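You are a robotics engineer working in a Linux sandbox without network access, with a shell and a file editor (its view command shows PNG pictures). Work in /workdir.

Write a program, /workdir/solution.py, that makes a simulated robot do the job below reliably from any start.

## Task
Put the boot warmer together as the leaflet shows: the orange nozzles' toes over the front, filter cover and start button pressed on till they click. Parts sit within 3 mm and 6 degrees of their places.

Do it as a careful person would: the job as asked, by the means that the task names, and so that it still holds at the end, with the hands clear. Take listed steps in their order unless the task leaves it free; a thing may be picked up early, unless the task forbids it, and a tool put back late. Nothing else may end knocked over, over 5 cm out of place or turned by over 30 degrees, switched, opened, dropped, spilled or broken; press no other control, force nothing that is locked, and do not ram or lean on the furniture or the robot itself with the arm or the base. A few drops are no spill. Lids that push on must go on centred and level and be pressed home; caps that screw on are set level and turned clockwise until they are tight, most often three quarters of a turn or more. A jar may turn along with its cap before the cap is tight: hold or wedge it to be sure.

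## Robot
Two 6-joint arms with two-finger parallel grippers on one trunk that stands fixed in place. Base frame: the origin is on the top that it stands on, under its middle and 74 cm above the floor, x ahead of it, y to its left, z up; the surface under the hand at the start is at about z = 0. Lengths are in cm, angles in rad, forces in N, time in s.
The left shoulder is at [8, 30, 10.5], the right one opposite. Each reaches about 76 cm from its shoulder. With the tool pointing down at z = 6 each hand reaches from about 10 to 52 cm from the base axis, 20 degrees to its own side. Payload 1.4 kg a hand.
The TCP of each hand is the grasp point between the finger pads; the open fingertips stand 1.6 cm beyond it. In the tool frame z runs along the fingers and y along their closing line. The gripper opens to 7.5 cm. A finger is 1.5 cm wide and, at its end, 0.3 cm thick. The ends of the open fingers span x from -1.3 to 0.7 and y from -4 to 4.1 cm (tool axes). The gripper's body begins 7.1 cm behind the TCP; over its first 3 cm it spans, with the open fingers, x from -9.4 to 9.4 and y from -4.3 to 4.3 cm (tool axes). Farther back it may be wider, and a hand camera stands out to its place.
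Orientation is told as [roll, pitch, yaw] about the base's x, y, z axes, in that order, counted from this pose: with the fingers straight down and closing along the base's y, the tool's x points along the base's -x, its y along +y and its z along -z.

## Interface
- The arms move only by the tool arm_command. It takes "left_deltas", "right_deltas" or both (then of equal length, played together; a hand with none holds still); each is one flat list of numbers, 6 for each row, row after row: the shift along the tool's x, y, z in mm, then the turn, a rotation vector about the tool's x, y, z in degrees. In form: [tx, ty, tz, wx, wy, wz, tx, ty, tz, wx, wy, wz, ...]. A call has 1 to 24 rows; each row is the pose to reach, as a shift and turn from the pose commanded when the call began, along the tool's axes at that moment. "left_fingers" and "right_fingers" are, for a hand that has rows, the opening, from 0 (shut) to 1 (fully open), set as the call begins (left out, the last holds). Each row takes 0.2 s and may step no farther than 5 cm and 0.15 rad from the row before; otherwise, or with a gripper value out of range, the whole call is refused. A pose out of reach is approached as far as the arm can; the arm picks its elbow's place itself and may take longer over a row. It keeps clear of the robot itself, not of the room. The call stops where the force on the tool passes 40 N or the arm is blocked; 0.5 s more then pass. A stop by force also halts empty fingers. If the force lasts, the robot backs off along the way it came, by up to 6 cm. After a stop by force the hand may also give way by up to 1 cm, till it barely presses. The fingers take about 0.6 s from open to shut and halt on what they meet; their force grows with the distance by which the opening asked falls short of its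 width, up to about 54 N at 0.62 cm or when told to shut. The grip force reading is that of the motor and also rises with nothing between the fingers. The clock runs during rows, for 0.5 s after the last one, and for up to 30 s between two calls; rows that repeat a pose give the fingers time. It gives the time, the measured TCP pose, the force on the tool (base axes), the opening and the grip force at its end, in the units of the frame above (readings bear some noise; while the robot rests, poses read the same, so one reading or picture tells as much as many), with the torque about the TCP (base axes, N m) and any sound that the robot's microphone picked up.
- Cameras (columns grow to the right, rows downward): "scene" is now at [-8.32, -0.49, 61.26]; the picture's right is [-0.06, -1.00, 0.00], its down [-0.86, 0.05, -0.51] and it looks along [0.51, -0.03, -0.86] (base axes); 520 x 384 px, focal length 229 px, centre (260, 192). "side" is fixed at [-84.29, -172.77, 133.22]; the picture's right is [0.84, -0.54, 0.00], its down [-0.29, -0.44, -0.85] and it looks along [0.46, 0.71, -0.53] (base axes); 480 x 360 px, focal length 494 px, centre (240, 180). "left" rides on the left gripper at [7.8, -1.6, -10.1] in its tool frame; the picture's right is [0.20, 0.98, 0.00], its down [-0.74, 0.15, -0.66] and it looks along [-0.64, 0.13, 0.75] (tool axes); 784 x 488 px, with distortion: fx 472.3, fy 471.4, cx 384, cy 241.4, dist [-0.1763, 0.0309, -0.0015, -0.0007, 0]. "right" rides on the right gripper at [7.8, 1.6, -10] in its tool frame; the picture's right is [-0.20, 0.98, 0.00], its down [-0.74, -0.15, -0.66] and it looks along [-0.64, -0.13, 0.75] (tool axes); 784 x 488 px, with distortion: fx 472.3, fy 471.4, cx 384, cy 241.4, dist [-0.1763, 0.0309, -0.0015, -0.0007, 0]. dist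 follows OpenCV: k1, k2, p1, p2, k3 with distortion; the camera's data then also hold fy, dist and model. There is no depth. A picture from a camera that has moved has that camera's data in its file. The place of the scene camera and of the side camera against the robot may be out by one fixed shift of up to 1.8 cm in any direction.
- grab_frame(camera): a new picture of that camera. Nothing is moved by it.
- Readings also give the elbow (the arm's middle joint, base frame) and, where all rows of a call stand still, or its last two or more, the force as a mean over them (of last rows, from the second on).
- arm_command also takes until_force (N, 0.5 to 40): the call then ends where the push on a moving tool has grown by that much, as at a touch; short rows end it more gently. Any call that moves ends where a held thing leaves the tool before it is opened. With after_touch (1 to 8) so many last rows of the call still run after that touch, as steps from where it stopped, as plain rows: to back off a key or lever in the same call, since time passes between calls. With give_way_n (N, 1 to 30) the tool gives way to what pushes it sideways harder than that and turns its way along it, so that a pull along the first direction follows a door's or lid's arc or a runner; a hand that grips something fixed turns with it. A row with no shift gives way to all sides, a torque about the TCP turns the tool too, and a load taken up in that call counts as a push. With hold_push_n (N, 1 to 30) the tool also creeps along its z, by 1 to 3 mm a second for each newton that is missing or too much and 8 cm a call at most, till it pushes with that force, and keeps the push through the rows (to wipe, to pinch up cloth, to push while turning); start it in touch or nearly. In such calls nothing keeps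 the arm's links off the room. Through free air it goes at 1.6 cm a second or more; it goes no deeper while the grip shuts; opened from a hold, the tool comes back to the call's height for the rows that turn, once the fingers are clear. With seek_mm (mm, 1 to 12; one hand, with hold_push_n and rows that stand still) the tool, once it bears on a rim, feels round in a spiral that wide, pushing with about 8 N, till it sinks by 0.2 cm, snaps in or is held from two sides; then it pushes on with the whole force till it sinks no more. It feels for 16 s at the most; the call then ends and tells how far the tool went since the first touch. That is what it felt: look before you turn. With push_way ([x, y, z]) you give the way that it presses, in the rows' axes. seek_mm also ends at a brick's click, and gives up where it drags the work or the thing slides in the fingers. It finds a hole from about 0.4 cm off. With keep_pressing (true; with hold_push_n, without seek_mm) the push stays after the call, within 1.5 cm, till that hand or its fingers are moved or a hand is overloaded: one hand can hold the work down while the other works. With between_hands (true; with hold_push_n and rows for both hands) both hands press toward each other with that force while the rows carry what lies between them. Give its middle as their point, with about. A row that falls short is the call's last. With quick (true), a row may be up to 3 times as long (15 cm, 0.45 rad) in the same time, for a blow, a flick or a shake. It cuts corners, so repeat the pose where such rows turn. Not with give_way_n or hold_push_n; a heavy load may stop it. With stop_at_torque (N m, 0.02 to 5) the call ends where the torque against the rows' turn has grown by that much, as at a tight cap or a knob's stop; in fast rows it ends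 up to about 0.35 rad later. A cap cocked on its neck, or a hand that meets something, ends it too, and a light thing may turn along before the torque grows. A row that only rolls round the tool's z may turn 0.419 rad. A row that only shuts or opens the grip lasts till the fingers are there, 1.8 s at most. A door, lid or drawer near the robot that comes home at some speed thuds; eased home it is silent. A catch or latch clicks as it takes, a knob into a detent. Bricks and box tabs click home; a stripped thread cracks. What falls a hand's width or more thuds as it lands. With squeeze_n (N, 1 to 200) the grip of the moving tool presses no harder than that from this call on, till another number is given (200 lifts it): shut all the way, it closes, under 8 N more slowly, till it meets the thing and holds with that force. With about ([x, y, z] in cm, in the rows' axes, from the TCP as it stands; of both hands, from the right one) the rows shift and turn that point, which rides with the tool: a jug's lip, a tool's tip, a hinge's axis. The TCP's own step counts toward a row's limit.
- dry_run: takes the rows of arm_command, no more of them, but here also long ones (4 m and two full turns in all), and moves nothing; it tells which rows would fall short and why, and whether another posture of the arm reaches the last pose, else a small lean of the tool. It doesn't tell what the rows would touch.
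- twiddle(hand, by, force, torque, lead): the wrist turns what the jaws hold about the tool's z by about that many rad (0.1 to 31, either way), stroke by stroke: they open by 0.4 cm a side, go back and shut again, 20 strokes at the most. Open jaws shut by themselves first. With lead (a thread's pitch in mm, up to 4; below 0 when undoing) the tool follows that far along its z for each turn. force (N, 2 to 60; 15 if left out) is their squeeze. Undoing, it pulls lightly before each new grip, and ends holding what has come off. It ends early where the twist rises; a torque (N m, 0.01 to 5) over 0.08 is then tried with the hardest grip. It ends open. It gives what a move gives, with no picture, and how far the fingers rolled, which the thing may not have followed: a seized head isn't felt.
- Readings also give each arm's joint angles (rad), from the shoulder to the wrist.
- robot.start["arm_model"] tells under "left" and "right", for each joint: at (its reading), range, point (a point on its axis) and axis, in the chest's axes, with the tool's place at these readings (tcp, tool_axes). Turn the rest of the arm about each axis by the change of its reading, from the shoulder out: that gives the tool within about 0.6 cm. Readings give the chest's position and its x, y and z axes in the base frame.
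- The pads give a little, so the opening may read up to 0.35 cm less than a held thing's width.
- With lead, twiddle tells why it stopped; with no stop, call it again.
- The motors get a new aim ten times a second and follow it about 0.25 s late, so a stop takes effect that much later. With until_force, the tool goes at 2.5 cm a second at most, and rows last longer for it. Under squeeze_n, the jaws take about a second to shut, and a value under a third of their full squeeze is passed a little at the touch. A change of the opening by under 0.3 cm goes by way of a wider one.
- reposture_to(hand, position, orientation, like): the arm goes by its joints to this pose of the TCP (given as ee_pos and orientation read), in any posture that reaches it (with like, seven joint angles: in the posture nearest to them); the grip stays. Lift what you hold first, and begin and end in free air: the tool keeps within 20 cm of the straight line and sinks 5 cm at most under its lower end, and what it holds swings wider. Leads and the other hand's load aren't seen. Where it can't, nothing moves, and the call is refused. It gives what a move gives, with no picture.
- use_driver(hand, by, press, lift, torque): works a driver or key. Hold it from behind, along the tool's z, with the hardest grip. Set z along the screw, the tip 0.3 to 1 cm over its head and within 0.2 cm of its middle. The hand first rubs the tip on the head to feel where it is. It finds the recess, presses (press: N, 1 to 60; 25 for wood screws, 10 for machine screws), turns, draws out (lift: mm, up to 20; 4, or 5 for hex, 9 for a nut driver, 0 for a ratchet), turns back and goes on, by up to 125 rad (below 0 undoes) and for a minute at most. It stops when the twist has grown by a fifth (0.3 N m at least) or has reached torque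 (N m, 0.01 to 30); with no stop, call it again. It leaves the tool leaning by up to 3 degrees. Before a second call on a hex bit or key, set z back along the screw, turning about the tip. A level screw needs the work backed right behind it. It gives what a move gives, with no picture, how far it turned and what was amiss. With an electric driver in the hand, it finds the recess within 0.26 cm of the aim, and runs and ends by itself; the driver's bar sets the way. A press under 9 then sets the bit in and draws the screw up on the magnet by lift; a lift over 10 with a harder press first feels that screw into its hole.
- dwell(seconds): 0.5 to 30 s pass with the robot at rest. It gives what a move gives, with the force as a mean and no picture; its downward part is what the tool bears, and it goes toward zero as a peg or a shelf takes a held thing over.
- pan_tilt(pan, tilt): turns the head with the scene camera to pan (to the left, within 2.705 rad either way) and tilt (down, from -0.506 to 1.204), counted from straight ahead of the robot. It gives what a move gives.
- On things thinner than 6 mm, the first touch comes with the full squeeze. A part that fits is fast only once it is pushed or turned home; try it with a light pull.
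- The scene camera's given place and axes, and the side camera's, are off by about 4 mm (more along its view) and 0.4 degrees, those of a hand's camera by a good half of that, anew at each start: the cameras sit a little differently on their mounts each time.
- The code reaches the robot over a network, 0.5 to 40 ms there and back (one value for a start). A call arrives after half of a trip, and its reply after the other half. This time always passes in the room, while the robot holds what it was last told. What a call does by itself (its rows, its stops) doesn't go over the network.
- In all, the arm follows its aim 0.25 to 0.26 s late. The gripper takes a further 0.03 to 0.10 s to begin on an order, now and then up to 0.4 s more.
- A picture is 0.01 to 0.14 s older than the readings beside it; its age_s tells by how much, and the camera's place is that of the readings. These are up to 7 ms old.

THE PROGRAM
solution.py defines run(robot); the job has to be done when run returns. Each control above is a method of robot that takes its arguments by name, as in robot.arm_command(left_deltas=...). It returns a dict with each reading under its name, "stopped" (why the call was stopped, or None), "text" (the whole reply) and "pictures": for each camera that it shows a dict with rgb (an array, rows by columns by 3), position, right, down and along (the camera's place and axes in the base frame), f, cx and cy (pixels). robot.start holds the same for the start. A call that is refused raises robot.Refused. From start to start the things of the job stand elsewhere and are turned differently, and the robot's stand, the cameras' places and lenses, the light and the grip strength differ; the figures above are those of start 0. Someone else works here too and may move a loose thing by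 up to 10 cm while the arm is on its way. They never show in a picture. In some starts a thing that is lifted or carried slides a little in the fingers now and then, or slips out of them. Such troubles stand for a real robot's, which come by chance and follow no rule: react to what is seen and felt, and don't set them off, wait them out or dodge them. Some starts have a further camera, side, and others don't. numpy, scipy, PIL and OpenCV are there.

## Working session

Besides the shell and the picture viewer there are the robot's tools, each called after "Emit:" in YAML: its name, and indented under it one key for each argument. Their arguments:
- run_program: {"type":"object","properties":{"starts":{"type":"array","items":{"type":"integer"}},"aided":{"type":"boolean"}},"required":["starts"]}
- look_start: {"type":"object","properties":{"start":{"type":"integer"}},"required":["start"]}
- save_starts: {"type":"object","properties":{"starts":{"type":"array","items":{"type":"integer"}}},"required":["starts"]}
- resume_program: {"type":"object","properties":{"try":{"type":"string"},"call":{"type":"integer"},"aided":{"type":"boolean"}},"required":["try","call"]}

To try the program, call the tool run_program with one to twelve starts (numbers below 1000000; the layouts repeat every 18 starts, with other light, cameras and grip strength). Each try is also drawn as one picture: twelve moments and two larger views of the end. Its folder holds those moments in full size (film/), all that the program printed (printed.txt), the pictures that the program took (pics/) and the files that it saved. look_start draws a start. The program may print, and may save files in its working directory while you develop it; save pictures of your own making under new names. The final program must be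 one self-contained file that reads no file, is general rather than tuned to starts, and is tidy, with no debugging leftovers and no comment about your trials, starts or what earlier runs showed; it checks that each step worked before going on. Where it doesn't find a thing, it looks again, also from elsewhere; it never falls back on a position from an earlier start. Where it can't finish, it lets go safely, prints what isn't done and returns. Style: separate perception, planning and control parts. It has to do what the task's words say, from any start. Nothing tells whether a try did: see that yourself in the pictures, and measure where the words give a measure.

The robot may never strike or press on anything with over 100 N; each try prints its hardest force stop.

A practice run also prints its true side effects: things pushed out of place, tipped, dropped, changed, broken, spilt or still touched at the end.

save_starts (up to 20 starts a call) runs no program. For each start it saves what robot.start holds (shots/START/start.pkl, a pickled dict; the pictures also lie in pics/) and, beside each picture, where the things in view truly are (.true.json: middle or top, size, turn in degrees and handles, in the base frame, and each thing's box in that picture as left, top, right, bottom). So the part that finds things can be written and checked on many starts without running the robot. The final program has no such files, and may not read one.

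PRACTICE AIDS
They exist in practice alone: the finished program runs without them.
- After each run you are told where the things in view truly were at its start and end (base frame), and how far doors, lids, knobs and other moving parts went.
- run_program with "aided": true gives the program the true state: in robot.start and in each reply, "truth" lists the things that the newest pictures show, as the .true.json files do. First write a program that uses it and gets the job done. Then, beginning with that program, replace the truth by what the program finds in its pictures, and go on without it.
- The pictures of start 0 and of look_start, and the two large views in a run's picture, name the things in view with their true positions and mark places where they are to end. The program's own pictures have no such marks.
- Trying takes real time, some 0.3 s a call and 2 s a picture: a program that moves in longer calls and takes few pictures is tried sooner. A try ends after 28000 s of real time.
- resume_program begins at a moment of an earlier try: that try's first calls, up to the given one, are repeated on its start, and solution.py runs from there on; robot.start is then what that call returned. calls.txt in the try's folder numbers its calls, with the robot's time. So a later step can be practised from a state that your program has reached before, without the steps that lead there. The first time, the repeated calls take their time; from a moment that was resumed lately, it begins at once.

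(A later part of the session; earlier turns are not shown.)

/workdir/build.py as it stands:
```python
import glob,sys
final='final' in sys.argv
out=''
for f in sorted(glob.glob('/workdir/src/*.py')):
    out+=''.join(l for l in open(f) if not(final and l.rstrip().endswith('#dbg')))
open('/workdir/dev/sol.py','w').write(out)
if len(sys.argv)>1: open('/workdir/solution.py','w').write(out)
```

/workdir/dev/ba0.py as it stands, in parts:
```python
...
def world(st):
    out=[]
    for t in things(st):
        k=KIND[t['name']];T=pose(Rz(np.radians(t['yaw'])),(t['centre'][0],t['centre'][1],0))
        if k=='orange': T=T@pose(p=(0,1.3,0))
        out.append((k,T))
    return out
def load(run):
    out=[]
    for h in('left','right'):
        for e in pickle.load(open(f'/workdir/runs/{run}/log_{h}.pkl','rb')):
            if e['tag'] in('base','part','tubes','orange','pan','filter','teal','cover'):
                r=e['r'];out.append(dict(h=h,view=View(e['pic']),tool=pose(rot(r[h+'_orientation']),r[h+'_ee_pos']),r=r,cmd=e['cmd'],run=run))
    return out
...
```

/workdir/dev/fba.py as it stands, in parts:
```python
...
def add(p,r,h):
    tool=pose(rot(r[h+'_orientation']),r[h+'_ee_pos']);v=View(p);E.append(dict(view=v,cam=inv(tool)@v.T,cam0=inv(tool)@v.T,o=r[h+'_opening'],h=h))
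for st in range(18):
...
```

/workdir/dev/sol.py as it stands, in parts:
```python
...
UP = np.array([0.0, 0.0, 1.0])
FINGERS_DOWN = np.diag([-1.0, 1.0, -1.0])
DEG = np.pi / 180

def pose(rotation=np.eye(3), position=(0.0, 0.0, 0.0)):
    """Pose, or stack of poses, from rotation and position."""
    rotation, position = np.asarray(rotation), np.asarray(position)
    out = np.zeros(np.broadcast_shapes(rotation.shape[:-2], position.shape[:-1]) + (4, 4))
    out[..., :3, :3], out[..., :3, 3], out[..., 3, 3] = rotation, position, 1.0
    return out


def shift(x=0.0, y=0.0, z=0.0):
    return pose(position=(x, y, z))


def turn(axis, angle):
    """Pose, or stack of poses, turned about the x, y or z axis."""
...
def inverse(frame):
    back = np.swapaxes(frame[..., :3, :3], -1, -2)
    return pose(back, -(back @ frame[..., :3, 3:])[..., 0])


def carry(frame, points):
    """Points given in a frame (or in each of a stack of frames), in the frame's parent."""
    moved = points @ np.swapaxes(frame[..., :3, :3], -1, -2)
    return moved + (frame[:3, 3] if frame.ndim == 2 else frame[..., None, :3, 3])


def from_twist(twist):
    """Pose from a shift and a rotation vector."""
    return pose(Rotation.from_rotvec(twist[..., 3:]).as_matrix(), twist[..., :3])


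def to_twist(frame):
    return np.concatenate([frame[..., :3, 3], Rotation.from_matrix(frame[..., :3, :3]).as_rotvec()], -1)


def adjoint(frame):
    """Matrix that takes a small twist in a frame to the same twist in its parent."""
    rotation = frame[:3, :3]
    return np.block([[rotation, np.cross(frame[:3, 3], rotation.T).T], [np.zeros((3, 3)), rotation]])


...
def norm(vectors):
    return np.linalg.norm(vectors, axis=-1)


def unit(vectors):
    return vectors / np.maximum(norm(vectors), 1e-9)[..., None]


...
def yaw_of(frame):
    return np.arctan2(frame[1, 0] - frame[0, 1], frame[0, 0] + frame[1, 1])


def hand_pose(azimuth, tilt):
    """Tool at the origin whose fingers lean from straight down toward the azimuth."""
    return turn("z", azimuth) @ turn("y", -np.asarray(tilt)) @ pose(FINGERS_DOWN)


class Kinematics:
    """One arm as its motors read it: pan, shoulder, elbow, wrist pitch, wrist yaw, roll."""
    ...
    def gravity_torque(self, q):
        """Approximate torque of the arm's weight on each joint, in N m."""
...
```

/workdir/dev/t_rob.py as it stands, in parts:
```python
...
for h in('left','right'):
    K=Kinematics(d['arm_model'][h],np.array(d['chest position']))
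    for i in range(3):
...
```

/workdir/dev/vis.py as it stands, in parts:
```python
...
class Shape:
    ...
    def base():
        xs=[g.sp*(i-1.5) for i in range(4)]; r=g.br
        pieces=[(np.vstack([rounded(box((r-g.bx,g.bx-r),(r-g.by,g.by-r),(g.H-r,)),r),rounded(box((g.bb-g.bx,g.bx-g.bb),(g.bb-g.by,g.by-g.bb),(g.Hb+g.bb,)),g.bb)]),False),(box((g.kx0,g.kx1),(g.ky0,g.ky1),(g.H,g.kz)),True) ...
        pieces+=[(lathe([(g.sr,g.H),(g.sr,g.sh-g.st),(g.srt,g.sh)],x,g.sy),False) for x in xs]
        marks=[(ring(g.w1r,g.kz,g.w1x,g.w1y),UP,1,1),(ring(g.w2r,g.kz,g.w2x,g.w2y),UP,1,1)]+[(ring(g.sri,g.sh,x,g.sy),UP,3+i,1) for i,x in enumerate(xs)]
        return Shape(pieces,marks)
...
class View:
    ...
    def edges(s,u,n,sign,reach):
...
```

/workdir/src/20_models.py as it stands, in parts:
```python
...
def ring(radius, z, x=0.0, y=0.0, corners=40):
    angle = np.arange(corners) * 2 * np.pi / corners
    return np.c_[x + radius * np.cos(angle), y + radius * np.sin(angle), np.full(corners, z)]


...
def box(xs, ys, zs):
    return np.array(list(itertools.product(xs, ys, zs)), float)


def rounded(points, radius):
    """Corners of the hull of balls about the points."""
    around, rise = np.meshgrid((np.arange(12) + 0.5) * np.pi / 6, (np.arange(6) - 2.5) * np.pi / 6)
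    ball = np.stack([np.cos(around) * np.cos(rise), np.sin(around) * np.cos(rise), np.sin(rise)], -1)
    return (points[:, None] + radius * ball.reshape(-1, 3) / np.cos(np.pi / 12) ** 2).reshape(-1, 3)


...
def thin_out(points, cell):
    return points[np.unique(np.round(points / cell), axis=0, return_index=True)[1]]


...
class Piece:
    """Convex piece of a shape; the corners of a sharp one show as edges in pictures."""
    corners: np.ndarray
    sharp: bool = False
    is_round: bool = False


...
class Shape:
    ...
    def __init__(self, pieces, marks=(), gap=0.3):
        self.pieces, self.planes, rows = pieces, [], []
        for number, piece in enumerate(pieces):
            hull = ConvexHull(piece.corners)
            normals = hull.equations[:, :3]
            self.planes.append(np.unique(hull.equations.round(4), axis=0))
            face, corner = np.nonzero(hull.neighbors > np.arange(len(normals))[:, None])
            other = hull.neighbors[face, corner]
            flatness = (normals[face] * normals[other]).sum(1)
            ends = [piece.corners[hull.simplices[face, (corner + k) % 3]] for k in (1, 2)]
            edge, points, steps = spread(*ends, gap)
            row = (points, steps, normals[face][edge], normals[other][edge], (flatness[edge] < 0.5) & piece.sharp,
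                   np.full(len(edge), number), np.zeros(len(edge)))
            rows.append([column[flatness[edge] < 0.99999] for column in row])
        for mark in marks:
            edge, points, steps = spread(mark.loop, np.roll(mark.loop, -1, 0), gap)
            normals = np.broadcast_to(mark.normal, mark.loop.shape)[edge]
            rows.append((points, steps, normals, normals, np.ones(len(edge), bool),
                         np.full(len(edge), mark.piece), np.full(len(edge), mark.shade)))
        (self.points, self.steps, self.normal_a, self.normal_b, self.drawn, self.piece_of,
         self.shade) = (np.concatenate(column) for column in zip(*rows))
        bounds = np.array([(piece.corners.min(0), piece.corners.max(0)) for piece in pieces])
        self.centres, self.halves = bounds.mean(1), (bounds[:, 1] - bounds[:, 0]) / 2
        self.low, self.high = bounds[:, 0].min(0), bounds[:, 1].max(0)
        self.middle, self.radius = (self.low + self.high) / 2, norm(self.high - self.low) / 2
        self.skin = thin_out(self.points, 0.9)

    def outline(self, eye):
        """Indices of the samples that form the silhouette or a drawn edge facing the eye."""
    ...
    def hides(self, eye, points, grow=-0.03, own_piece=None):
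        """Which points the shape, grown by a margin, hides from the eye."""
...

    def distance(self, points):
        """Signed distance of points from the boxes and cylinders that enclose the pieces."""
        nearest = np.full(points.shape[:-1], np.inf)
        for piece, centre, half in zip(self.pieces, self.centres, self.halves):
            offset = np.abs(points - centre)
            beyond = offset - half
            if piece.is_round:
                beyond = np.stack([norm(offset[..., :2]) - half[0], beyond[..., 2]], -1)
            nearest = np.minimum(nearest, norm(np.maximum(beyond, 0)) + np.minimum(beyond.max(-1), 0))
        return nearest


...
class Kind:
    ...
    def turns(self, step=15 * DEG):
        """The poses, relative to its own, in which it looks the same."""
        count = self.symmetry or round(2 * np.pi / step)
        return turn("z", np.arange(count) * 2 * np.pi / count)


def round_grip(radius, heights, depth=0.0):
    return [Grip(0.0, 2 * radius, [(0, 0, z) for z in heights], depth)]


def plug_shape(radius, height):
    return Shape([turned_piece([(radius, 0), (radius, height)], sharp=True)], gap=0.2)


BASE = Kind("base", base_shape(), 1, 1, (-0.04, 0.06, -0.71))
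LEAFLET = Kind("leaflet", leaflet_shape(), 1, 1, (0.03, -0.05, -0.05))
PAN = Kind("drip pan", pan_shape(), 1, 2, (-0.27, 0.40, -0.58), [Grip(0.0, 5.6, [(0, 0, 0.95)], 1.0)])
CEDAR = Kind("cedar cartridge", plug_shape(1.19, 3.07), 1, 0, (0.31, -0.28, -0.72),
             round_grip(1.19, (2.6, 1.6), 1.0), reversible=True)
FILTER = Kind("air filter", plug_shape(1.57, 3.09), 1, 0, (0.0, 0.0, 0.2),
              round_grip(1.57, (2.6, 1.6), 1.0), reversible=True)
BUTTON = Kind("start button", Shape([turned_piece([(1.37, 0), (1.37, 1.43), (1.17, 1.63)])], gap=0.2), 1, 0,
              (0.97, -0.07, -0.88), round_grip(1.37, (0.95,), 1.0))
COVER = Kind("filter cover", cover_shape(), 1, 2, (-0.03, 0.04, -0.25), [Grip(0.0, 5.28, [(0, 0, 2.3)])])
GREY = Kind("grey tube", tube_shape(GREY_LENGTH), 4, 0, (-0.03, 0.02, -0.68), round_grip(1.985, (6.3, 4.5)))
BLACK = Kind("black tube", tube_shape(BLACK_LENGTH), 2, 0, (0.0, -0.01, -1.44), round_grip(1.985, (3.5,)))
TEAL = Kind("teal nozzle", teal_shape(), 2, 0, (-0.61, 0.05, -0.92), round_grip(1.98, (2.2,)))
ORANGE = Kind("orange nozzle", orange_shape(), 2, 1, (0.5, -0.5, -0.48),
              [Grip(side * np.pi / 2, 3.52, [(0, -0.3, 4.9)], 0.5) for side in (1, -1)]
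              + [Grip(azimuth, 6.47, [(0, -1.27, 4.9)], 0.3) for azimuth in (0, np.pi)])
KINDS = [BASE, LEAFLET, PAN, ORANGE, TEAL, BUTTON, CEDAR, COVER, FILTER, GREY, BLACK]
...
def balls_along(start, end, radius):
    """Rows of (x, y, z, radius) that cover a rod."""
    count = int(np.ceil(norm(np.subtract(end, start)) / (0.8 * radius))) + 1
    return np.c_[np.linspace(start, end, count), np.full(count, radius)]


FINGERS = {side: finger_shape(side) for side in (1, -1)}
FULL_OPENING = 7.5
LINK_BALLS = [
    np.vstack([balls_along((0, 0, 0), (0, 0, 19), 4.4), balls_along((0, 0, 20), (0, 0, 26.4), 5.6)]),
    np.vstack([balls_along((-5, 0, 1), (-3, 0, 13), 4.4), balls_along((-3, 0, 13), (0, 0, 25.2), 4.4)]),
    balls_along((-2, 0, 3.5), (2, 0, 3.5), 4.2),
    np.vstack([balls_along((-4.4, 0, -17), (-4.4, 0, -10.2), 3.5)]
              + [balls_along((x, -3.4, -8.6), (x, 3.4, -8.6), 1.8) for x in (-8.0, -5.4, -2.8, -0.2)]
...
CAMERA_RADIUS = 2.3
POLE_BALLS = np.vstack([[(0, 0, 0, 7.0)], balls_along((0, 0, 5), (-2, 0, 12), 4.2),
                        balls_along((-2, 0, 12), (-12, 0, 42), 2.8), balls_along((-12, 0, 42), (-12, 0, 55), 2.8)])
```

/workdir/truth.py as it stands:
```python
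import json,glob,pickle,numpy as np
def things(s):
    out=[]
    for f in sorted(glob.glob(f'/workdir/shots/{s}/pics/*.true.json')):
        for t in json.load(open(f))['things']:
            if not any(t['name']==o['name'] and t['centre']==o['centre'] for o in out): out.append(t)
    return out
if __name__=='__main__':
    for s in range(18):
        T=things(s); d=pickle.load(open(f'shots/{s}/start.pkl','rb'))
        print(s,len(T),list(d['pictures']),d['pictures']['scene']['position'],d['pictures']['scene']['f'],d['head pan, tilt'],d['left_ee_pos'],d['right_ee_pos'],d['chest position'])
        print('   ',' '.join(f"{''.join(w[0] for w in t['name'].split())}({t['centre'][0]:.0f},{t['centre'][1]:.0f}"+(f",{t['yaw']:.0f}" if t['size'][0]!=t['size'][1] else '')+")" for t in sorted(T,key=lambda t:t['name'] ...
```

View /workdir/v/a.png

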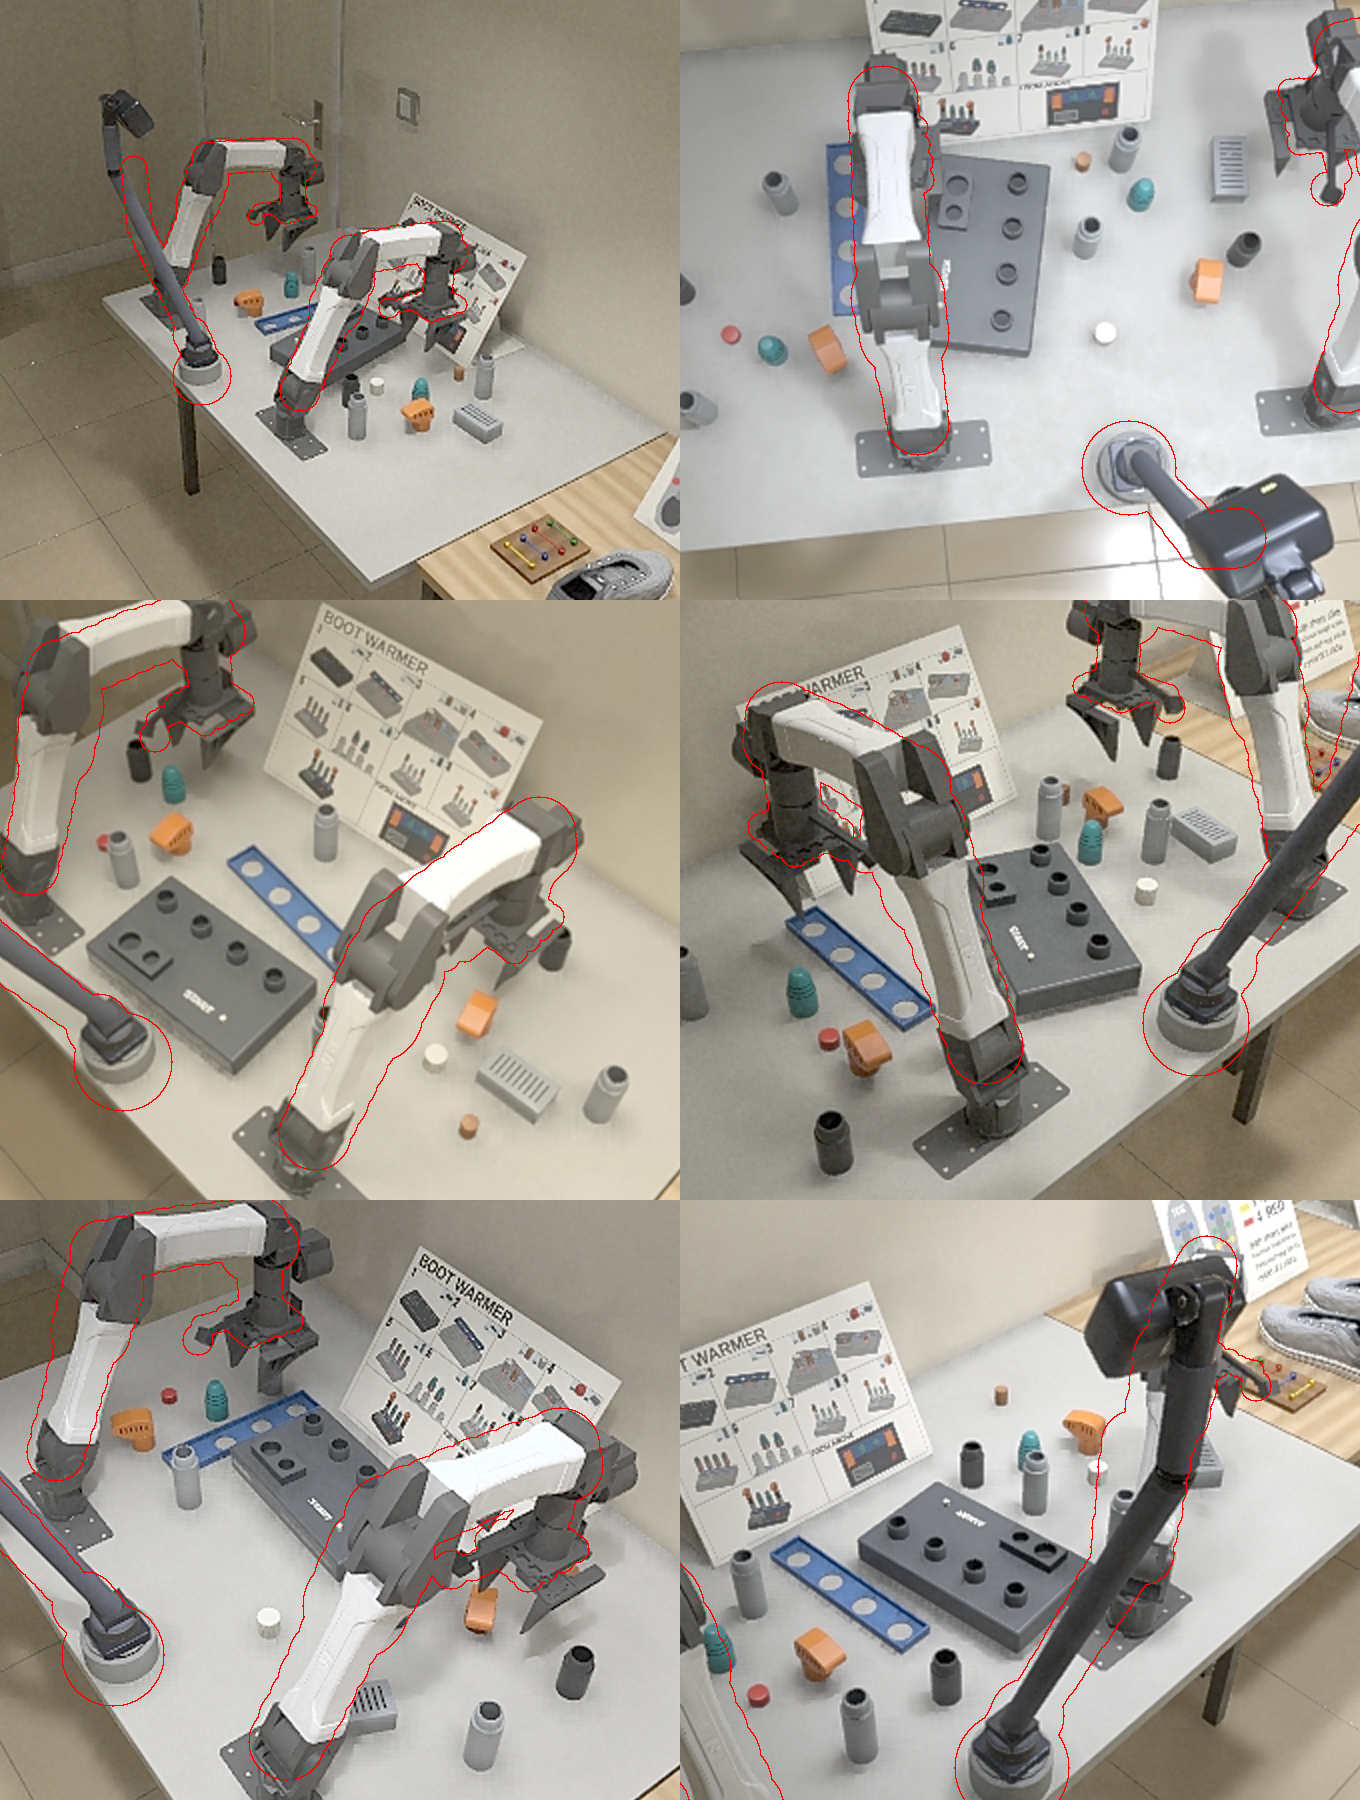

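```bash
cd /workdir; python3 - <<'E'
s=open('src/20_models.py').read()
s=s.replace("balls_along((-5, 0, 1), (-3, 0, 13), 4.4), balls_along((-3, 0, 13), (0, 0, 25.2), 4.4)","balls_along((-6, 0, 2), (0, 0, 25.2), 4.4)").replace("np.vstack([balls_along((-6, 0, 2), (0, 0, 25.2), 4.4)])","balls_along((-6, 0, 2), (0, 0, 25.2), 4.4)")
s=s.replace("balls_along((-2, 0, 3.5), (2, 0, 3.5), 4.2)","balls_along((-4.5, 0, 5.5), (1, 0, 4), 4.2)")
s=s.replace("""balls_along((-2, 0, 12), (-12, 0, 42), 2.8), balls_along((-12, 0, 42), (-12, 0, 55), 2.8)])""","""balls_along((-2, 0, 12), (-15, 0, 45), 2.8), balls_along((-15, 0, 45), (-15, 0, 62), 2.8)])""")
s=s.replace("""        self.skin = thin_out(self.points, 0.9)
""","""        self.skin = thin_out(self.points, 0.9)
        self.templates = {}
""")
s=s.replace('''    def distance(self, points):''','''    def template(self, sector, level, count=48):
        """Evenly spread samples of the outline seen from a direction given in steps of 10 degrees."""
        if (sector, level) not in self.templates:
            around, rise = sector * 10 * DEG, level * 10 * DEG
            way = np.array([np.cos(around) * np.cos(rise), np.sin(around) * np.cos(rise), np.sin(rise)])
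            eye = self.middle + 60 * way
            shown = self.outline(eye)
            shown = shown[~self.hides(eye, self.points[shown], own_piece=self.piece_of[shown])]
            length = np.cumsum(norm(np.cross(self.steps[shown], way)))
            self.templates[sector, level] = shown[np.searchsorted(length, (np.arange(count) + 0.5) / count * length[-1])]
        return self.templates[sector, level]

    def distance(self, points):''')
s=s.replace('''        count = self.symmetry or round(2 * np.pi / step)
        return turn("z", np.arange(count) * 2 * np.pi / count)
''','''        count = self.symmetry or round(2 * np.pi / step)
        return turn("z", np.arange(count) * 2 * np.pi / count)

    def rests(self):
        """The poses in which it can lie on the table, with its middle over the origin; upright first."""
        corners = np.vstack([piece.corners for piece in self.shape.pieces])
        faces = np.unique(ConvexHull(corners).equations.round(3), axis=0)
        ways = [-UP]
        for normal, offset in sorted(((face[:3], face[3]) for face in faces), key=lambda face: -face[1]):
            if self.symmetry == 0:
                normal = unit(np.array([norm(normal[:2]), 0, normal[2]]))
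            heights = corners @ normal
            foot = corners[heights > heights.max() - 0.03]
            across = np.cross(normal, [0.0, 1.0, 0.0] if abs(normal[1]) < 0.9 else [1.0, 0.0, 0.0])
            reach = (foot - self.shape.middle) @ across
            alike = np.vstack([(self.turns()[:, :3, :3] @ way) for way in ways + [UP] * self.reversible])
            if reach.min() < -0.3 and reach.max() > 0.3 and (alike @ normal).max() < 0.97:
                ways.append(normal)
        rests = []
        for way in ways:
            axis = np.cross(way, -UP) if abs(way[2]) < 0.999 else np.array([1.0, 0, 0])
            lying = from_twist(np.r_[0, 0, 0, unit(axis) * np.arccos(-way[2])])
            x, y, _ = carry(lying, self.shape.middle)
            rests.append(shift(-x, -y, -carry(lying, corners)[:, 2].min() * (way[2] > -0.999)) @ lying)
        return rests
''')
open('src/20_models.py','w').write(s)
E
cat > src/30_perception.py <<'E'


# ======================================================================================
# Perception
# ======================================================================================

def spreads(shifts, degrees):
    """Covariance of a twist from the standard deviations of its shifts and turns."""
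    return np.diag(np.r_[np.broadcast_to(shifts, 3), np.broadcast_to(degrees, 3) * DEG] ** 2)


def reframe(covariance, frame):
    """Covariance of a twist in a frame, as that of the same twist in the frame's parent."""
    return adjoint(frame) @ covariance @ adjoint(frame).T


class Picture:
    """A camera's picture with its lens; points are given in the camera's frame."""

    GAMMA = 1.4  # blur is even in this power of the pixel values, so edges lie where they seem to

    def __init__(self, data):
        self.rgb = data["rgb"].astype(np.float32)
        self.size = np.array(self.rgb.shape[1::-1])
        self.focal = np.array([data["f"], data.get("fy", data["f"])])
        self.centre = np.array([data["cx"], data["cy"]])
        self.lens = np.array(data.get("dist", np.zeros(5)))
        axes = np.array([data["right"], data["down"], data["along"]]).T
        self.stated_pose = pose(Rotation.from_matrix(axes).as_matrix(), data["position"])
        self.smooth = cv2.GaussianBlur((self.rgb / 255) ** self.GAMMA, (0, 0), 0.7)
        self.edge_maps = {}

    def project(self, points):
        """Pixels of points; those behind or far beside the camera fall outside the picture."""
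        depth = np.maximum(points[..., 2], 1e-3)
        x, y = points[..., 0] / depth, points[..., 1] / depth
        if self.lens.any():
            k1, k2, p1, p2, k3 = self.lens
            r = np.minimum(x * x + y * y, 2.0)
            gain = 1 + r * (k1 + r * (k2 + r * k3))
            x, y = x * gain + 2 * p1 * x * y + p2 * (r + 2 * x * x), y * gain + 2 * p2 * x * y + p1 * (r + 2 * y * y)
        return np.stack([x, y], -1) * self.focal + self.centre

    def trace(self, points, steps):
        """Pixels of edge samples, the edges' normals there and the samples' lengths in pixels."""
        pixels = self.project(points)
        along = (self.project(points + 0.05 * steps) - pixels) / 0.05
        return pixels, unit(along)[..., ::-1] * [-1, 1], norm(along)

    def contains(self, pixels, border=3):
        return ((pixels > border) & (pixels < self.size - 1 - border)).all(-1)

    def cells(self, pixels):
        """Row and column indices of pixels, kept within the picture."""
        whole = np.clip(pixels + 0.5, 0, self.size - 1).astype(int)
        return whole[..., 1], whole[..., 0]

    def edge_map(self, blur):
        """How clearly an edge runs through each pixel, for eight directions of its normal."""
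        if not self.edge_maps:
            image = cv2.GaussianBlur(np.log(self.rgb + 40), (0, 0), 1.1)
            dx, dy = cv2.Sobel(image, -1, 1, 0, scale=1 / 8), cv2.Sobel(image, -1, 0, 1, scale=1 / 8)
            channel = np.argmax(dx * dx + dy * dy, 2)[..., None]
            dx, dy = np.take_along_axis(dx, channel, 2), np.take_along_axis(dy, channel, 2)
            power = dx * dx + dy * dy + 1e-12
            angles = np.arange(8, dtype=np.float32) * np.pi / 8
            aligned = (dx * np.cos(angles) + dy * np.sin(angles)) ** 2 / power
            aligned = aligned * aligned * aligned
            sharp = aligned * aligned * power / (power + 0.02 ** 2)
            self.edge_maps[0] = sharp - 0.7 * sharp.mean(2, keepdims=True)
        if blur not in self.edge_maps:
            self.edge_maps[blur] = cv2.GaussianBlur(self.edge_maps[0], (0, 0), blur) * max(blur, 1.5)
        return self.edge_maps[blur]

    def edginess(self, pixels, normals, blur):
        direction = np.round(np.arctan2(normals[..., 1], normals[..., 0]) * 8 / np.pi).astype(int) % 8
        return self.edge_map(blur)[(*self.cells(pixels), direction)] * self.contains(pixels, 0)

    def nearest_edges(self, pixels, normals, shades, sigma):
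        """Offset along each normal to the likeliest edge, and that edge's contrast."""
        reach = np.ceil(2.5 * sigma + 1)
        offsets = np.arange(-reach - 1.5, reach + 1.6, 0.5)
        lines = pixels[:, None] + normals[:, None] * offsets[:, None]
        profile = 0
        for aside in (-1.5, 0, 1.5):
            grid = (lines + aside * normals[:, None, ::-1] * [1, -1]).astype(np.float32)
            profile = profile + cv2.remap(self.smooth, grid, None, cv2.INTER_LINEAR, borderMode=cv2.BORDER_REPLICATE) / 3
        change = profile[:, 2:] - profile[:, :-2]
        slope = norm(change)
        before, here, after = slope[:, :-2], slope[:, 1:-1], slope[:, 2:]
        peak = (here > before) & (here >= after) & (change[:, 1:-1].sum(2) * shades[:, None] >= 0)
        places = offsets[2:-2] + 0.25 * (before - after) / np.minimum(before - 2 * here + after, -1e-9) * peak
        logs = np.log(profile ** (1 / self.GAMMA) * 255 + 40)
        contrast = norm(logs[:, 3:-1] - logs[:, 1:-3]) / np.sqrt(3) * peak
        best = np.arange(len(pixels)), np.argmax(edge_weight(places, contrast, sigma), 1)
        return places[best], contrast[best]


def edge_weight(offset, contrast, sigma):
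    clear = contrast ** 2 / (contrast ** 2 + 0.02 ** 2) * np.sqrt(np.minimum(contrast / 0.12, 1))
    return clear * np.exp(-0.5 * (offset / sigma) ** 2)


class Filter:
    """Error-state Kalman filter; each owner of a block of the state applies its own corrections."""

    def __init__(self):
        self.covariance = np.zeros((0, 0))
        self.owners = []

    def __len__(self):
        return len(self.covariance)

    def enrol(self, owner, size):
        block = slice(len(self), len(self) + size)
        self.covariance = np.pad(self.covariance, (0, size))
        self.owners.append((owner, block))
        return block

    def stir(self, block, noise, keep=1.0):
        """Keeps that share of a block's error and adds fresh noise to it."""
        self.covariance[block] *= keep
        self.covariance[:, block] *= keep
        self.covariance[block, block] += noise

    def sensitivity(self, thing, observer):
        """How the thing's pose as the observer has it (a twist in its own frame) follows the state."""
        return adjoint(inverse(thing.pose())) @ (thing.jacobian() - observer.jacobian())

    def uncertainty(self, thing, observer):
        sensitivity = self.sensitivity(thing, observer)
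        return sensitivity @ self.covariance @ sensitivity.T

    def fuse(self, thing, observer, match, floor):
        """Takes in a match of the thing in the observer's picture, trusting it no more than the floor."""
        soften = np.linalg.inv(np.eye(6) + match.information @ floor)
        information, pull = soften @ match.information, soften @ match.pull
        applied = np.zeros(len(self))
        for _ in range(3):
            sensitivity = self.sensitivity(thing, observer)
            gap = to_twist(inverse(thing.pose()) @ observer.pose() @ match.pose) + sensitivity @ applied
            link = self.covariance @ sensitivity.T
            gain = link @ np.linalg.inv(np.eye(6) + information @ sensitivity @ link)
            step = gain @ (information @ gap + pull) - applied
            for owner, block in self.owners:
                owner.correct(step[block])
            applied += step
        self.covariance -= gain @ information @ link.T
        self.covariance = (self.covariance + self.covariance.T) / 2


class Hand:
    """Where an arm truly is: its readings, corrected by its estimated errors."""

    OFFSET, SAG, STAND, PLAY = (slice(6 * i, 6 * i + 6) for i in range(4))
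    PLAY_NOISE = np.diag(np.array([0.13, 0.13, 0.16, 0.22, 0.28, 0.22]) * DEG) ** 2

    def __init__(self, name, start, estimator):
        self.name, self.estimator = name, estimator
        self.kinematics = Kinematics(start["arm_model"][name], np.array(start["chest position"]))
        self.errors = np.zeros(24)
        self.errors[self.SAG] = np.array([0, 0.07, 0.15, 0.45, 1.0, 0]) * DEG
        self.block = estimator.enrol(self, 24)
        self.read_pose = self.pose_in(start)
        self.q = self.kinematics.joints(self.read_pose)
        self.opening, self.held = FULL_OPENING, None
        estimator.stir(self.block, self.first_covariance())
        self.camera = HandCamera(self, inverse(self.read_pose) @ Picture(start["pictures"][name]).stated_pose)

    def first_covariance(self):
        """The joints may be far out, but together they leave the fingertips near their readings."""
        sigmas = np.r_[np.full(6, 3.0 * DEG), np.array([0, 0.05, 0.1, 0.3, 0.8, 0]) * DEG,
                       np.full(3, 1.5), np.full(3, 0.7 * DEG), np.sqrt(np.diag(self.PLAY_NOISE))]
        covariance = np.diag(sigmas ** 2)
        x, y, _ = self.kinematics.origin
        for azimuth, distance in itertools.product((-0.8, 0.0, 0.8), (25, 42)):
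            spot = shift(x + distance * np.cos(azimuth), y + distance * np.sin(azimuth), 8)
            rates = self.rates(self.kinematics.joints(spot @ hand_pose(azimuth, 0.3)))
            rates = (adjoint(inverse(spot)) @ rates)[:3]
            link = covariance @ rates.T
            covariance -= link @ np.linalg.solve(rates @ link + 2.5 ** 2 * np.eye(3), link.T)
        return covariance

    def pose_in(self, reading):
        rotation = Rotation.from_euler("xyz", reading[self.name + "_orientation"]).as_matrix()
        return pose(rotation @ FINGERS_DOWN, reading[self.name + "_ee_pos"])

    def update(self, read_pose):
        """Takes a new reading; the farther the arm has moved, the more its play has changed."""
        q = self.kinematics.joints(read_pose)
        travel = np.abs(q - self.q).max()
        if travel > 0.003:
            keep = 0.85 * np.exp(-travel / 0.4)
            self.errors[self.PLAY] *= keep
            self.estimator.stir(slice(self.block.stop - 6, self.block.stop), (1 - keep ** 2) * self.PLAY_NOISE, keep)
        self.read_pose, self.q = read_pose, q

    def bend(self, q, errors):
        return errors[..., self.OFFSET] + errors[..., self.PLAY] + errors[..., self.SAG] * self.kinematics.gravity_torque(q)

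    def stand(self, errors):
        return shift(*self.kinematics.origin) @ from_twist(errors[..., self.STAND]) @ shift(*-self.kinematics.origin)

    def links(self, q, errors=None):
        """True frames of the links at these joint readings."""
        errors = self.errors if errors is None else errors
        stand = self.stand(errors)
        return [stand @ link for link in self.kinematics.links(q + self.bend(q, errors))]

    def joints(self, tool):
        """Joint readings at which the tool truly has these poses."""
        true = self.kinematics.joints(inverse(self.stand(self.errors)) @ tool)
        return true - self.bend(true - self.bend(true, self.errors), self.errors)

    def pose(self):
        return self.links(self.q)[3]

    def rates(self, q):
        changed = self.links(q, self.errors + 1e-5 * np.eye(24))[3]
        return to_twist(changed @ inverse(self.links(q)[3])).T / 1e-5

    def jacobian(self):
        jacobian = np.zeros((6, len(self.estimator)))
        jacobian[:, self.block] = self.rates(self.q)
        return jacobian

    def correct(self, step):
        self.errors += step

    def balls(self, q):
        """Centres of the balls that cover the arm and its camera, and their radii."""
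        links = self.links(q)
        centres = [carry(link, balls[:, :3]) for link, balls in zip(links, LINK_BALLS)]
        centres.append(carry(links[3], self.camera.local[None, :3, 3]))
        return np.concatenate(centres, -2), np.r_[np.vstack(LINK_BALLS)[:, 3], CAMERA_RADIUS]

    def column(self):
        """Balls that cover the arm's fixed foot."""
        x, y, _ = carry(self.stand(self.errors), self.kinematics.origin)
        return balls_along((x, y, 2), (x, y, 10), 4.6)

    def fingers(self):
        return [Finger(self, side) for side in FINGERS]


class Frame:
    """Something with an uncertain pose in its parent (in the room, if it has none)."""

    def __init__(self, estimator):
        self.estimator, self.block = estimator, estimator.enrol(self, 6)
        self.parent, self.local = None, np.eye(4)

    def attach(self, parent, local, covariance):
        self.parent, self.local = parent, local
        self.estimator.stir(self.block, covariance, keep=0.0)

    def loosen(self, covariance):
        self.estimator.stir(self.block, covariance)

    def pose(self):
        return self.local if self.parent is None else self.parent.pose() @ self.local

    def jacobian(self):
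        jacobian = np.zeros((6, len(self.estimator))) if self.parent is None else self.parent.jacobian()
        jacobian[:, self.block] += adjoint(self.pose())
        return jacobian

    def correct(self, step):
        self.local = self.local @ from_twist(step)


class HandCamera(Frame):
    def __init__(self, hand, mount):
        super().__init__(hand.estimator)
        self.name, self.mount = hand.name, mount
        self.attach(hand, mount, spreads(0.2, 0.25))

    def take(self, picture):
        self.parent.update(picture.stated_pose @ inverse(self.mount))


class SceneCamera(Frame):
    """The head's camera: off by a fixed shift in the room and by a twist on its mount."""

    def __init__(self, estimator):
        super().__init__(estimator)
        self.name, self.stated = "scene", np.eye(4)
        self.attach(Frame(estimator), np.eye(4), spreads((0.35, 0.35, 0.6), 0.4))
        self.parent.loosen(spreads(0.8, 0.0))

    def take(self, picture):
        self.local = picture.stated_pose @ inverse(self.stated) @ self.local
        self.stated = picture.stated_pose


class Finger:
    """A finger in view, which tells how the hand's camera sits."""

    def __init__(self, hand, side):
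        self.hand, self.shape, self.local = hand, FINGERS[side], shift(y=side * hand.opening / 2)

    def pose(self):
        return self.hand.pose() @ self.local

    def jacobian(self):
        return self.hand.jacobian()


class Body(Frame):
    """A thing on the table, in a hand or in its place on the base."""

    def __init__(self, kind, estimator):
        super().__init__(estimator)
        self.kind, self.shape = kind, kind.shape
        self.lost = False

    def set_down(self, placed, distance, degrees):
        """Puts it on the table, uncertain by that much along the table."""
        self.attach(None, placed, spreads(0.02, 0.15))
        self.loosen(self.sliding(distance, degrees))
        self.lost = False

    def sliding(self, distance, degrees):
        """Covariance of a slide along the table."""
        return reframe(spreads((distance, distance, 0), (0, 0, degrees)), pose(self.pose()[:3, :3].T))

    def middle(self):
        return carry(self.pose(), self.shape.middle)


@dataclass
class Match:
    """A shape fitted to a picture's edges."""
    pose: np.ndarray         # in the camera's frame
    information: np.ndarray  # what the edges tell of a twist of that pose
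    pull: np.ndarray         # the information times the twist that the edges alone ask for
    support: float           # share of the outline in view that lies on edges
    shown: float             # share of the outline that is in view


class Sight:
    """A picture together with what may hide things in it."""

    def __init__(self, picture, camera, world):
        self.picture, self.camera, self.world = picture, camera, world
        self.random = np.random.default_rng(0)
        self.robot_depth = self.draw_robot()
        self.colours = None

    def draw_robot(self):
        """Depth image of the robot, but for the gripper that carries this camera."""
        balls = [POLE_BALLS]
        for hand in self.world.hands:
            balls.append(hand.column())
            if hand.camera is not self.camera:
                balls.append(np.column_stack(hand.balls(hand.q)))
        balls = np.vstack(balls)
        centres = carry(inverse(self.camera.pose()), balls[:, :3])
        depth = np.full(self.picture.size[::-1], np.inf, np.float32)
        for centre, radius in sorted(zip(centres, balls[:, 3] + 0.5), key=lambda ball: -ball[0][2]):
            if centre[2] > 1.2 * radius:
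                corners = self.picture.project(rounded(centre[None], radius))
                cv2.fillConvexPoly(depth, cv2.convexHull(np.clip(corners, -4000, 4000).astype(np.int32)), centre[2])
        return depth

    def screens(self, thing):
        """Shapes that may hide the thing, each with the camera's pose in its frame and a margin."""
        eye = self.camera.pose()
        screens = [(body.shape, inverse(body.pose()) @ eye, -0.1)
                   for body in self.world.bodies if body is not thing and not body.lost]
        for hand in self.world.hands:
            own = hand.camera is self.camera
            screens += [(finger.shape, inverse(finger.pose()) @ eye, 0.3 if own else 0.6) for finger in hand.fingers()
                        if not (isinstance(thing, Finger) and thing.shape is finger.shape and own)]
        return screens

    def in_view(self, points, screens):
        pixels = self.picture.project(points)
        shown = self.picture.contains(pixels) & (points[:, 2] < self.robot_depth[self.picture.cells(pixels)])
        way = unit(points.mean(0))
        cone = np.arccos(np.clip(unit(points) @ way, -1, 1)).max()
        for shape, eye, margin in screens:
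            centre = carry(inverse(eye), shape.middle)
            width = np.arcsin((shape.radius + 1) / norm(centre)) if shape.radius + 1 < norm(centre) else np.pi
            if shown.any() and np.arccos(np.clip(unit(centre) @ way, -1, 1)) < cone + width:
                shown[shown] = ~shape.hides(eye[:3, 3], carry(eye, points[shown]), margin)
        return shown

    def outline(self, shape, placed, screens):
        """Indices of a shape's edge samples that are in view, and their share of its whole outline."""
        eye = inverse(placed)[:3, 3]
        samples = shape.outline(eye)
        samples = samples[~shape.hides(eye, shape.points[samples], own_piece=shape.piece_of[samples])]
        if len(samples) == 0:
            return samples, 0.0
        shown = self.in_view(carry(placed, shape.points[samples]), screens)
        return samples[shown], shown.mean()

    def trace(self, shape, placed, samples):
        return self.picture.trace(carry(placed, shape.points[samples]), shape.steps[samples] @ placed[:3, :3].T)

    def pixel_rates(self, shape, placed, samples, normals):
        """How far the samples move along their normals with a twist of the shape."""
        points = shape.points[samples]
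        moved = self.picture.project(carry(placed, points + 1e-3 * np.eye(4, 3)[:, None]))
        rates = ((moved[:3] - moved[3]) * normals).sum(-1).T / 1e-3
        return np.c_[rates, np.cross(points, rates)]

    def explore(self, shape, placed, samples, covariance, blur):
        """Cross-entropy search for the twist that lays the outline on edges."""
        _, normals, lengths = self.trace(shape, placed, samples)
        chosen = self.random.choice(len(samples), min(len(samples), 220), replace=False, p=lengths / lengths.sum())
        points, normals = shape.points[samples[chosen]], normals[chosen]
        covariance = covariance + 1e-9 * np.eye(6)
        prior, mean, scatter = np.linalg.inv(covariance), np.zeros(6), covariance
        for step in [b for b in (8.0, 5.0, 3.0) if b < blur] + [2.0, 1.2]:
            twists = self.random.multivariate_normal(mean, scatter, 1500 if blur > 8 else 600, method="eigh")
            twists[0] = mean
            pixels = self.picture.project(carry(placed @ from_twist(twists), points))
            scores = self.picture.edginess(pixels, normals, step).mean(1) - 0.003 * (twists @ prior * twists).sum(1)
            best = twists[np.argsort(-scores)[:len(twists) // 22]]
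            mean, scatter = best[:len(best) // 3].mean(0), 1.2 * np.cov(best.T) + 1e-4 * covariance
        return mean

    def fit(self, shape, expected, covariance, screens):
        """Fits a shape, expected at a pose in the camera's frame, to the edges; None if it is out of view."""
        placed = expected
        samples, shown = self.outline(shape, placed, screens)
        if len(samples) < 12:
            return None
        rates = self.pixel_rates(shape, placed, samples, self.trace(shape, placed, samples)[1])
        doubt = np.sqrt(np.percentile((rates @ covariance * rates).sum(1), 80))
        if doubt > 1.8:
            placed = expected @ from_twist(self.explore(shape, placed, samples, covariance, doubt))
        for number, sigma in enumerate((2.5, 2.0, 1.5, 1.2, 1.2)):
            if number in (0, 2):
                samples, shown = self.outline(shape, placed, screens)
                if len(samples) < 12:
                    return None
            pixels, normals, lengths = self.trace(shape, placed, samples)
            offsets, contrast = self.picture.nearest_edges(pixels, normals, shape.shade[samples], sigma)
            lengths = np.minimum(lengths / 8, 1)
            weights = edge_weight(offsets, contrast, sigma) * lengths / 1.2 ** 2
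            rates = self.pixel_rates(shape, placed, samples, normals)
            information, pull = rates.T @ (rates * weights[:, None]), rates.T @ (offsets * weights)
            twist = to_twist(inverse(expected) @ placed)
            step = np.linalg.solve(np.eye(6) + covariance @ information, covariance @ pull - twist)
            placed, pull = placed @ from_twist(step), pull - information @ step
        on_edge = contrast ** 4 / (contrast ** 4 + 0.014 ** 4) / (1 + (offsets / 1.1) ** 4)
        return Match(placed, information, pull, float(on_edge @ lengths / lengths.sum()), shown)

    def likeness(self, kind, pixels):
        """How well the colours at these pixels suit a kind, from 0 to 1."""
        if self.colours is None:
            logs = np.log(cv2.GaussianBlur(self.picture.rgb, (0, 0), 0.8) + 8)
            colours = np.dstack([logs[..., 0] - logs[..., 1], logs[..., 2] - logs[..., 1], logs.mean(2)])
            self.colours = colours - self.table_colour(colours)
        tint = 0.09 + 0.2 * norm(np.array(kind.colour[:2]))
        return np.exp(-0.5 * norm((self.colours[self.picture.cells(pixels)] - kind.colour) / (tint, tint, 0.36)) ** 2)

    def table_colour(self, colours):
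        points = carry(inverse(self.camera.pose()), box(np.arange(5, 52), np.arange(-45, 46), [0]))
        shown = self.in_view(points, self.screens(None))
        seen = colours[self.picture.cells(self.picture.project(points[shown]))] if shown.sum() > 30 else colours.reshape(-1, 3)
        low, high = np.percentile(seen[:, 2], (50, 90))
        return np.median(seen[(seen[:, 2] >= low) & (seen[:, 2] <= high)], 0)

    def colour_match(self, kind, placed, screens):
        """How well the colour within the outline suits a kind; None if too little of it is in view."""
        shape = kind.shape
        inner = carry(placed, shape.middle + 0.7 * (shape.skin - shape.middle))
        shown = self.in_view(inner, screens)
        return self.likeness(kind, self.picture.project(inner[shown])).mean() if shown.mean() > 0.25 else None

    def guesses(self, kind, rest, xs, ys, count):
        """The likeliest poses of a kind resting in that way on a part of the table."""
        shape, view = kind.shape, inverse(self.camera.pose())
        step = float(np.clip(shape.radius / 7, 0.5, 1.3))
        spots = box(np.arange(*xs, step), np.arange(*ys, step), [0])
        middles = carry(view, spots + carry(rest, shape.middle))
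        around = self.picture.project(middles[:, None] + 0.3 * shape.radius * ring(1, 0, corners=6) @ view[:3, :3].T)
        colour = self.likeness(kind, around).mean(1)
        keep = np.nonzero(self.in_view(middles, self.screens(None)) & (colour > 0.12))[0]
        upright_round = kind.symmetry == 0 and abs(rest[2, 2]) > 0.99
        yaws = np.arange(0, 2 * np.pi / max(kind.symmetry * (rest[2, 2] > 0.99), 1), 1.3 * step / shape.radius)
        yaws = np.zeros(1) if upright_round else yaws
        keep = keep[np.argsort(-colour[keep])[:60000 // len(yaws)]]
        if len(keep) == 0:
            return []
        blur = float(np.clip(np.round(0.4 * step * self.picture.focal[0] / np.median(middles[keep, 2])), 1.2, 8.0))
        poses = pose(position=spots[keep])[:, None] @ turn("z", yaws) @ rest
        scores = np.array([self.template_scores(shape, view @ poses[:, i], blur) for i in range(len(yaws))]).T
        scores += 0.15 * colour[keep, None]
        guesses = []
        while len(guesses) < count and scores.max() > 0:
            spot, yaw = np.unravel_index(np.argmax(scores), scores.shape)
            guesses.append(poses[spot, yaw])
            near = norm(spots[keep] - spots[keep[spot]]) < max(1.5, 0.25 * shape.radius)
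            scores[np.ix_(near, np.cos(yaws - yaws[yaw]) > 0.7)] = 0
        return guesses

    def template_scores(self, shape, poses, blur):
        ways = unit(inverse(poses)[:, :3, 3] - shape.middle)
        sectors = np.round(np.c_[np.arctan2(ways[:, 1], ways[:, 0]), np.arcsin(ways[:, 2])] / (10 * DEG)).astype(int)
        codes = sectors[:, 0] * 100 + sectors[:, 1]
        _, first, which = np.unique(codes, return_index=True, return_inverse=True)
        samples = np.array([shape.template(*sectors[i]) for i in first])[which]
        axes = np.swapaxes(poses[:, :3, :3], 1, 2)
        pixels, normals, _ = self.picture.trace(shape.points[samples] @ axes + poses[:, None, :3, 3], shape.steps[samples] @ axes)
        return self.picture.edginess(pixels, normals, blur).mean(1)

    def detect(self, kind, rests, xs, ys, count):
        """Candidates for a kind on a part of the table, the best first: (merit, pose in the room, match)."""
        found, eye, screens = [], self.camera.pose(), self.screens(None)
        for rest in rests:
            for guess in self.guesses(kind, rest, xs, ys, count):
                slack = reframe(spreads((0.4, 0.4, 0.12), (0.4, 0.4, 40 / kind.shape.radius)), pose(guess[:3, :3].T))
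                match = self.fit(kind.shape, inverse(eye) @ guess, slack, screens)
                colour = self.colour_match(kind, match.pose, screens) if match else None
                if colour is not None:
                    merit = match.support * min(1, 0.45 + colour) * min(1, 0.3 + match.shown)
                    moved = eye @ match.pose @ inverse(guess)
                    level = turn("z", yaw_of(moved)) @ guess
                    level[:2, 3] = (eye @ match.pose)[:2, 3]
                    found.append((merit, level, match))
                    dbg.candidate(kind, level, match, colour, merit)  #dbg
        return sorted(found, key=lambda candidate: -candidate[0])


class World:
    """What is known of the room: the arms, the cameras and the things."""

    TABLE = (-3, 66), (-72, 72)
    GOOD_SUPPORT, FAIR_SUPPORT, GOOD_MERIT = 0.75, 0.55, 0.66

    def __init__(self, start):
        self.estimator = Filter()
        self.hands = [Hand(name, start, self.estimator) for name in ("left", "right")]
        self.scene_camera = SceneCamera(self.estimator)
        self.bodies = []

    def all_of(self, kind):
        return [body for body in self.bodies if body.kind is kind]

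    def missing(self):
        """The kinds of which not all are accounted for."""
        return [kind for kind in KINDS if sum(not body.lost for body in self.all_of(kind)) < kind.count]

    def sight(self, camera, data):
        picture = Picture(data)
        camera.take(picture)
        return Sight(picture, camera, self)

    def match(self, sight, thing, extra=0.0):
        covariance = self.estimator.uncertainty(thing, sight.camera) + extra + self.floor(sight, thing)
        return sight.fit(thing.shape, inverse(sight.camera.pose()) @ thing.pose(), covariance, sight.screens(thing))

    def floor(self, sight, thing):
        """What a picture cannot tell of a thing's pose, however clear its edges."""
        eye = inverse(thing.pose()) @ sight.camera.pose()
        ray = thing.shape.middle - eye[:3, 3]
        floor = spreads(0.01 + 0.15 * norm(ray) / sight.picture.focal[0], 0.1)
        floor[:3, :3] += np.outer(ray, ray) * (0.012 / thing.shape.radius) ** 2
        return floor

    def fuse(self, sight, thing, match):
        self.estimator.fuse(thing, sight.camera, match, self.floor(sight, thing))

    def track(self, sight, body, slack=None):
        """Refines a body's pose; if it does not fit there, lets it have moved by the slack."""
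        match = self.match(sight, body)
        if match and slack is not None and match.support < 0.9:
            other = self.match(sight, body, slack)
            if other and other.support > max(match.support + 0.08, self.FAIR_SUPPORT):
                body.loosen(slack)
                match = other
        if match and match.support > self.FAIR_SUPPORT:
            self.fuse(sight, body, match)
        dbg.tracked(sight, body, match)  #dbg
        return match

    def see_fingers(self, sight):
        for finger in sight.camera.parent.fingers():
            match = self.match(sight, finger)
            dbg.tracked(sight, finger, match)  #dbg
            if match and match.support > self.FAIR_SUPPORT:
                self.estimator.fuse(finger, sight.camera, match, spreads(0.06, 0.6))

    def overlaps(self, kind, placed):
        """Whether a thing at this pose would stand in another or in the robot."""
        skin = carry(placed, np.vstack([kind.shape.skin, kind.shape.centres]))
        balls = np.vstack([POLE_BALLS[:1]] + [hand.column() for hand in self.hands])
        if (norm(skin[:, None] - balls[:, :3]) < balls[:, 3] - 2).any():
            return True
        return any(body.shape.distance(carry(inverse(body.pose()), skin)).min() < -0.5
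                   or kind.shape.distance(carry(inverse(placed), body.middle())) < -0.5
                   for body in self.bodies if not body.lost)

    def discover(self, sight, any_way_up=False, region=TABLE):
        """Looks through a picture for the things that are missing."""
        for kinds in ([BASE], [LEAFLET, PAN], KINDS[3:]):
            candidates = []
            for kind in set(kinds) & set(self.missing()):
                rests = kind.rests() if any_way_up and kind.grips else kind.rests()[:1]
                candidates += [(kind, *found) for found in sight.detect(kind, rests, *region, 4 + 3 * kind.count)]
            for kind, merit, placed, match in sorted(candidates, key=lambda candidate: -candidate[1]):
                if merit > self.GOOD_MERIT and kind in self.missing() and not self.overlaps(kind, placed):
                    self.adopt(sight, kind, placed, match)

    def adopt(self, sight, kind, placed, match):
        lost = [body for body in self.all_of(kind) if body.lost]
        if lost:
            body = min(lost, key=lambda body: norm(body.middle() - placed[:3, 3]))
        else:
            body = Body(kind, self.estimator)
            self.bodies.append(body)
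        body.set_down(placed, 3.0, 10)
        self.fuse(sight, body, match)
E
cat > dev/dbg.py <<'E'
import numpy as np, cv2, pickle, time, os
LOG=[None]; CAND=[]; TRACK=[]
def log(*a):
    if LOG[0] is None: LOG[0]=open('log.txt','w')
    print(*a,file=LOG[0],flush=True)
def candidate(kind,level,match,colour,merit): CAND.append((kind.name,level,match.support,match.shown,colour,merit))
def tracked(sight,body,match): TRACK.append((getattr(getattr(body,'kind',None),'name','finger'),match))
E
python3 build.py; cd dev; cat > t_det.py <<'E'
import sol,pickle,cv2,numpy as np,time,sys,dbg
from sol import *
sys.path.insert(0,'..')
from truth import things
NAME={'boot warmer base':BASE,'drip pan':PAN,'long grey tube':GREY,'short black tube':BLACK,'orange boot nozzle':ORANGE,'teal glove nozzle':TEAL,'air filter':FILTER,'cedar cartridge':CEDAR,'filter cover':COVER,'start button':BUTTON}
def truth_poses(T):
    out=[]
    for t in T:
        if t['name'] not in NAME: continue
        k=NAME[t['name']];P=shift(t['centre'][0],t['centre'][1],0)@turn('z',t['yaw']*DEG)
        if k is ORANGE: P=P@shift(y=1.3)
        out.append((k,P))
    return out
if __name__=='__main__':
    for k in KINDS: print(k.name,[ (np.round(r[2,:3],2).tolist(),round(r[2,3],2)) for r in k.rests()])
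    ALL=[]
    for s in map(int,sys.argv[1:]):
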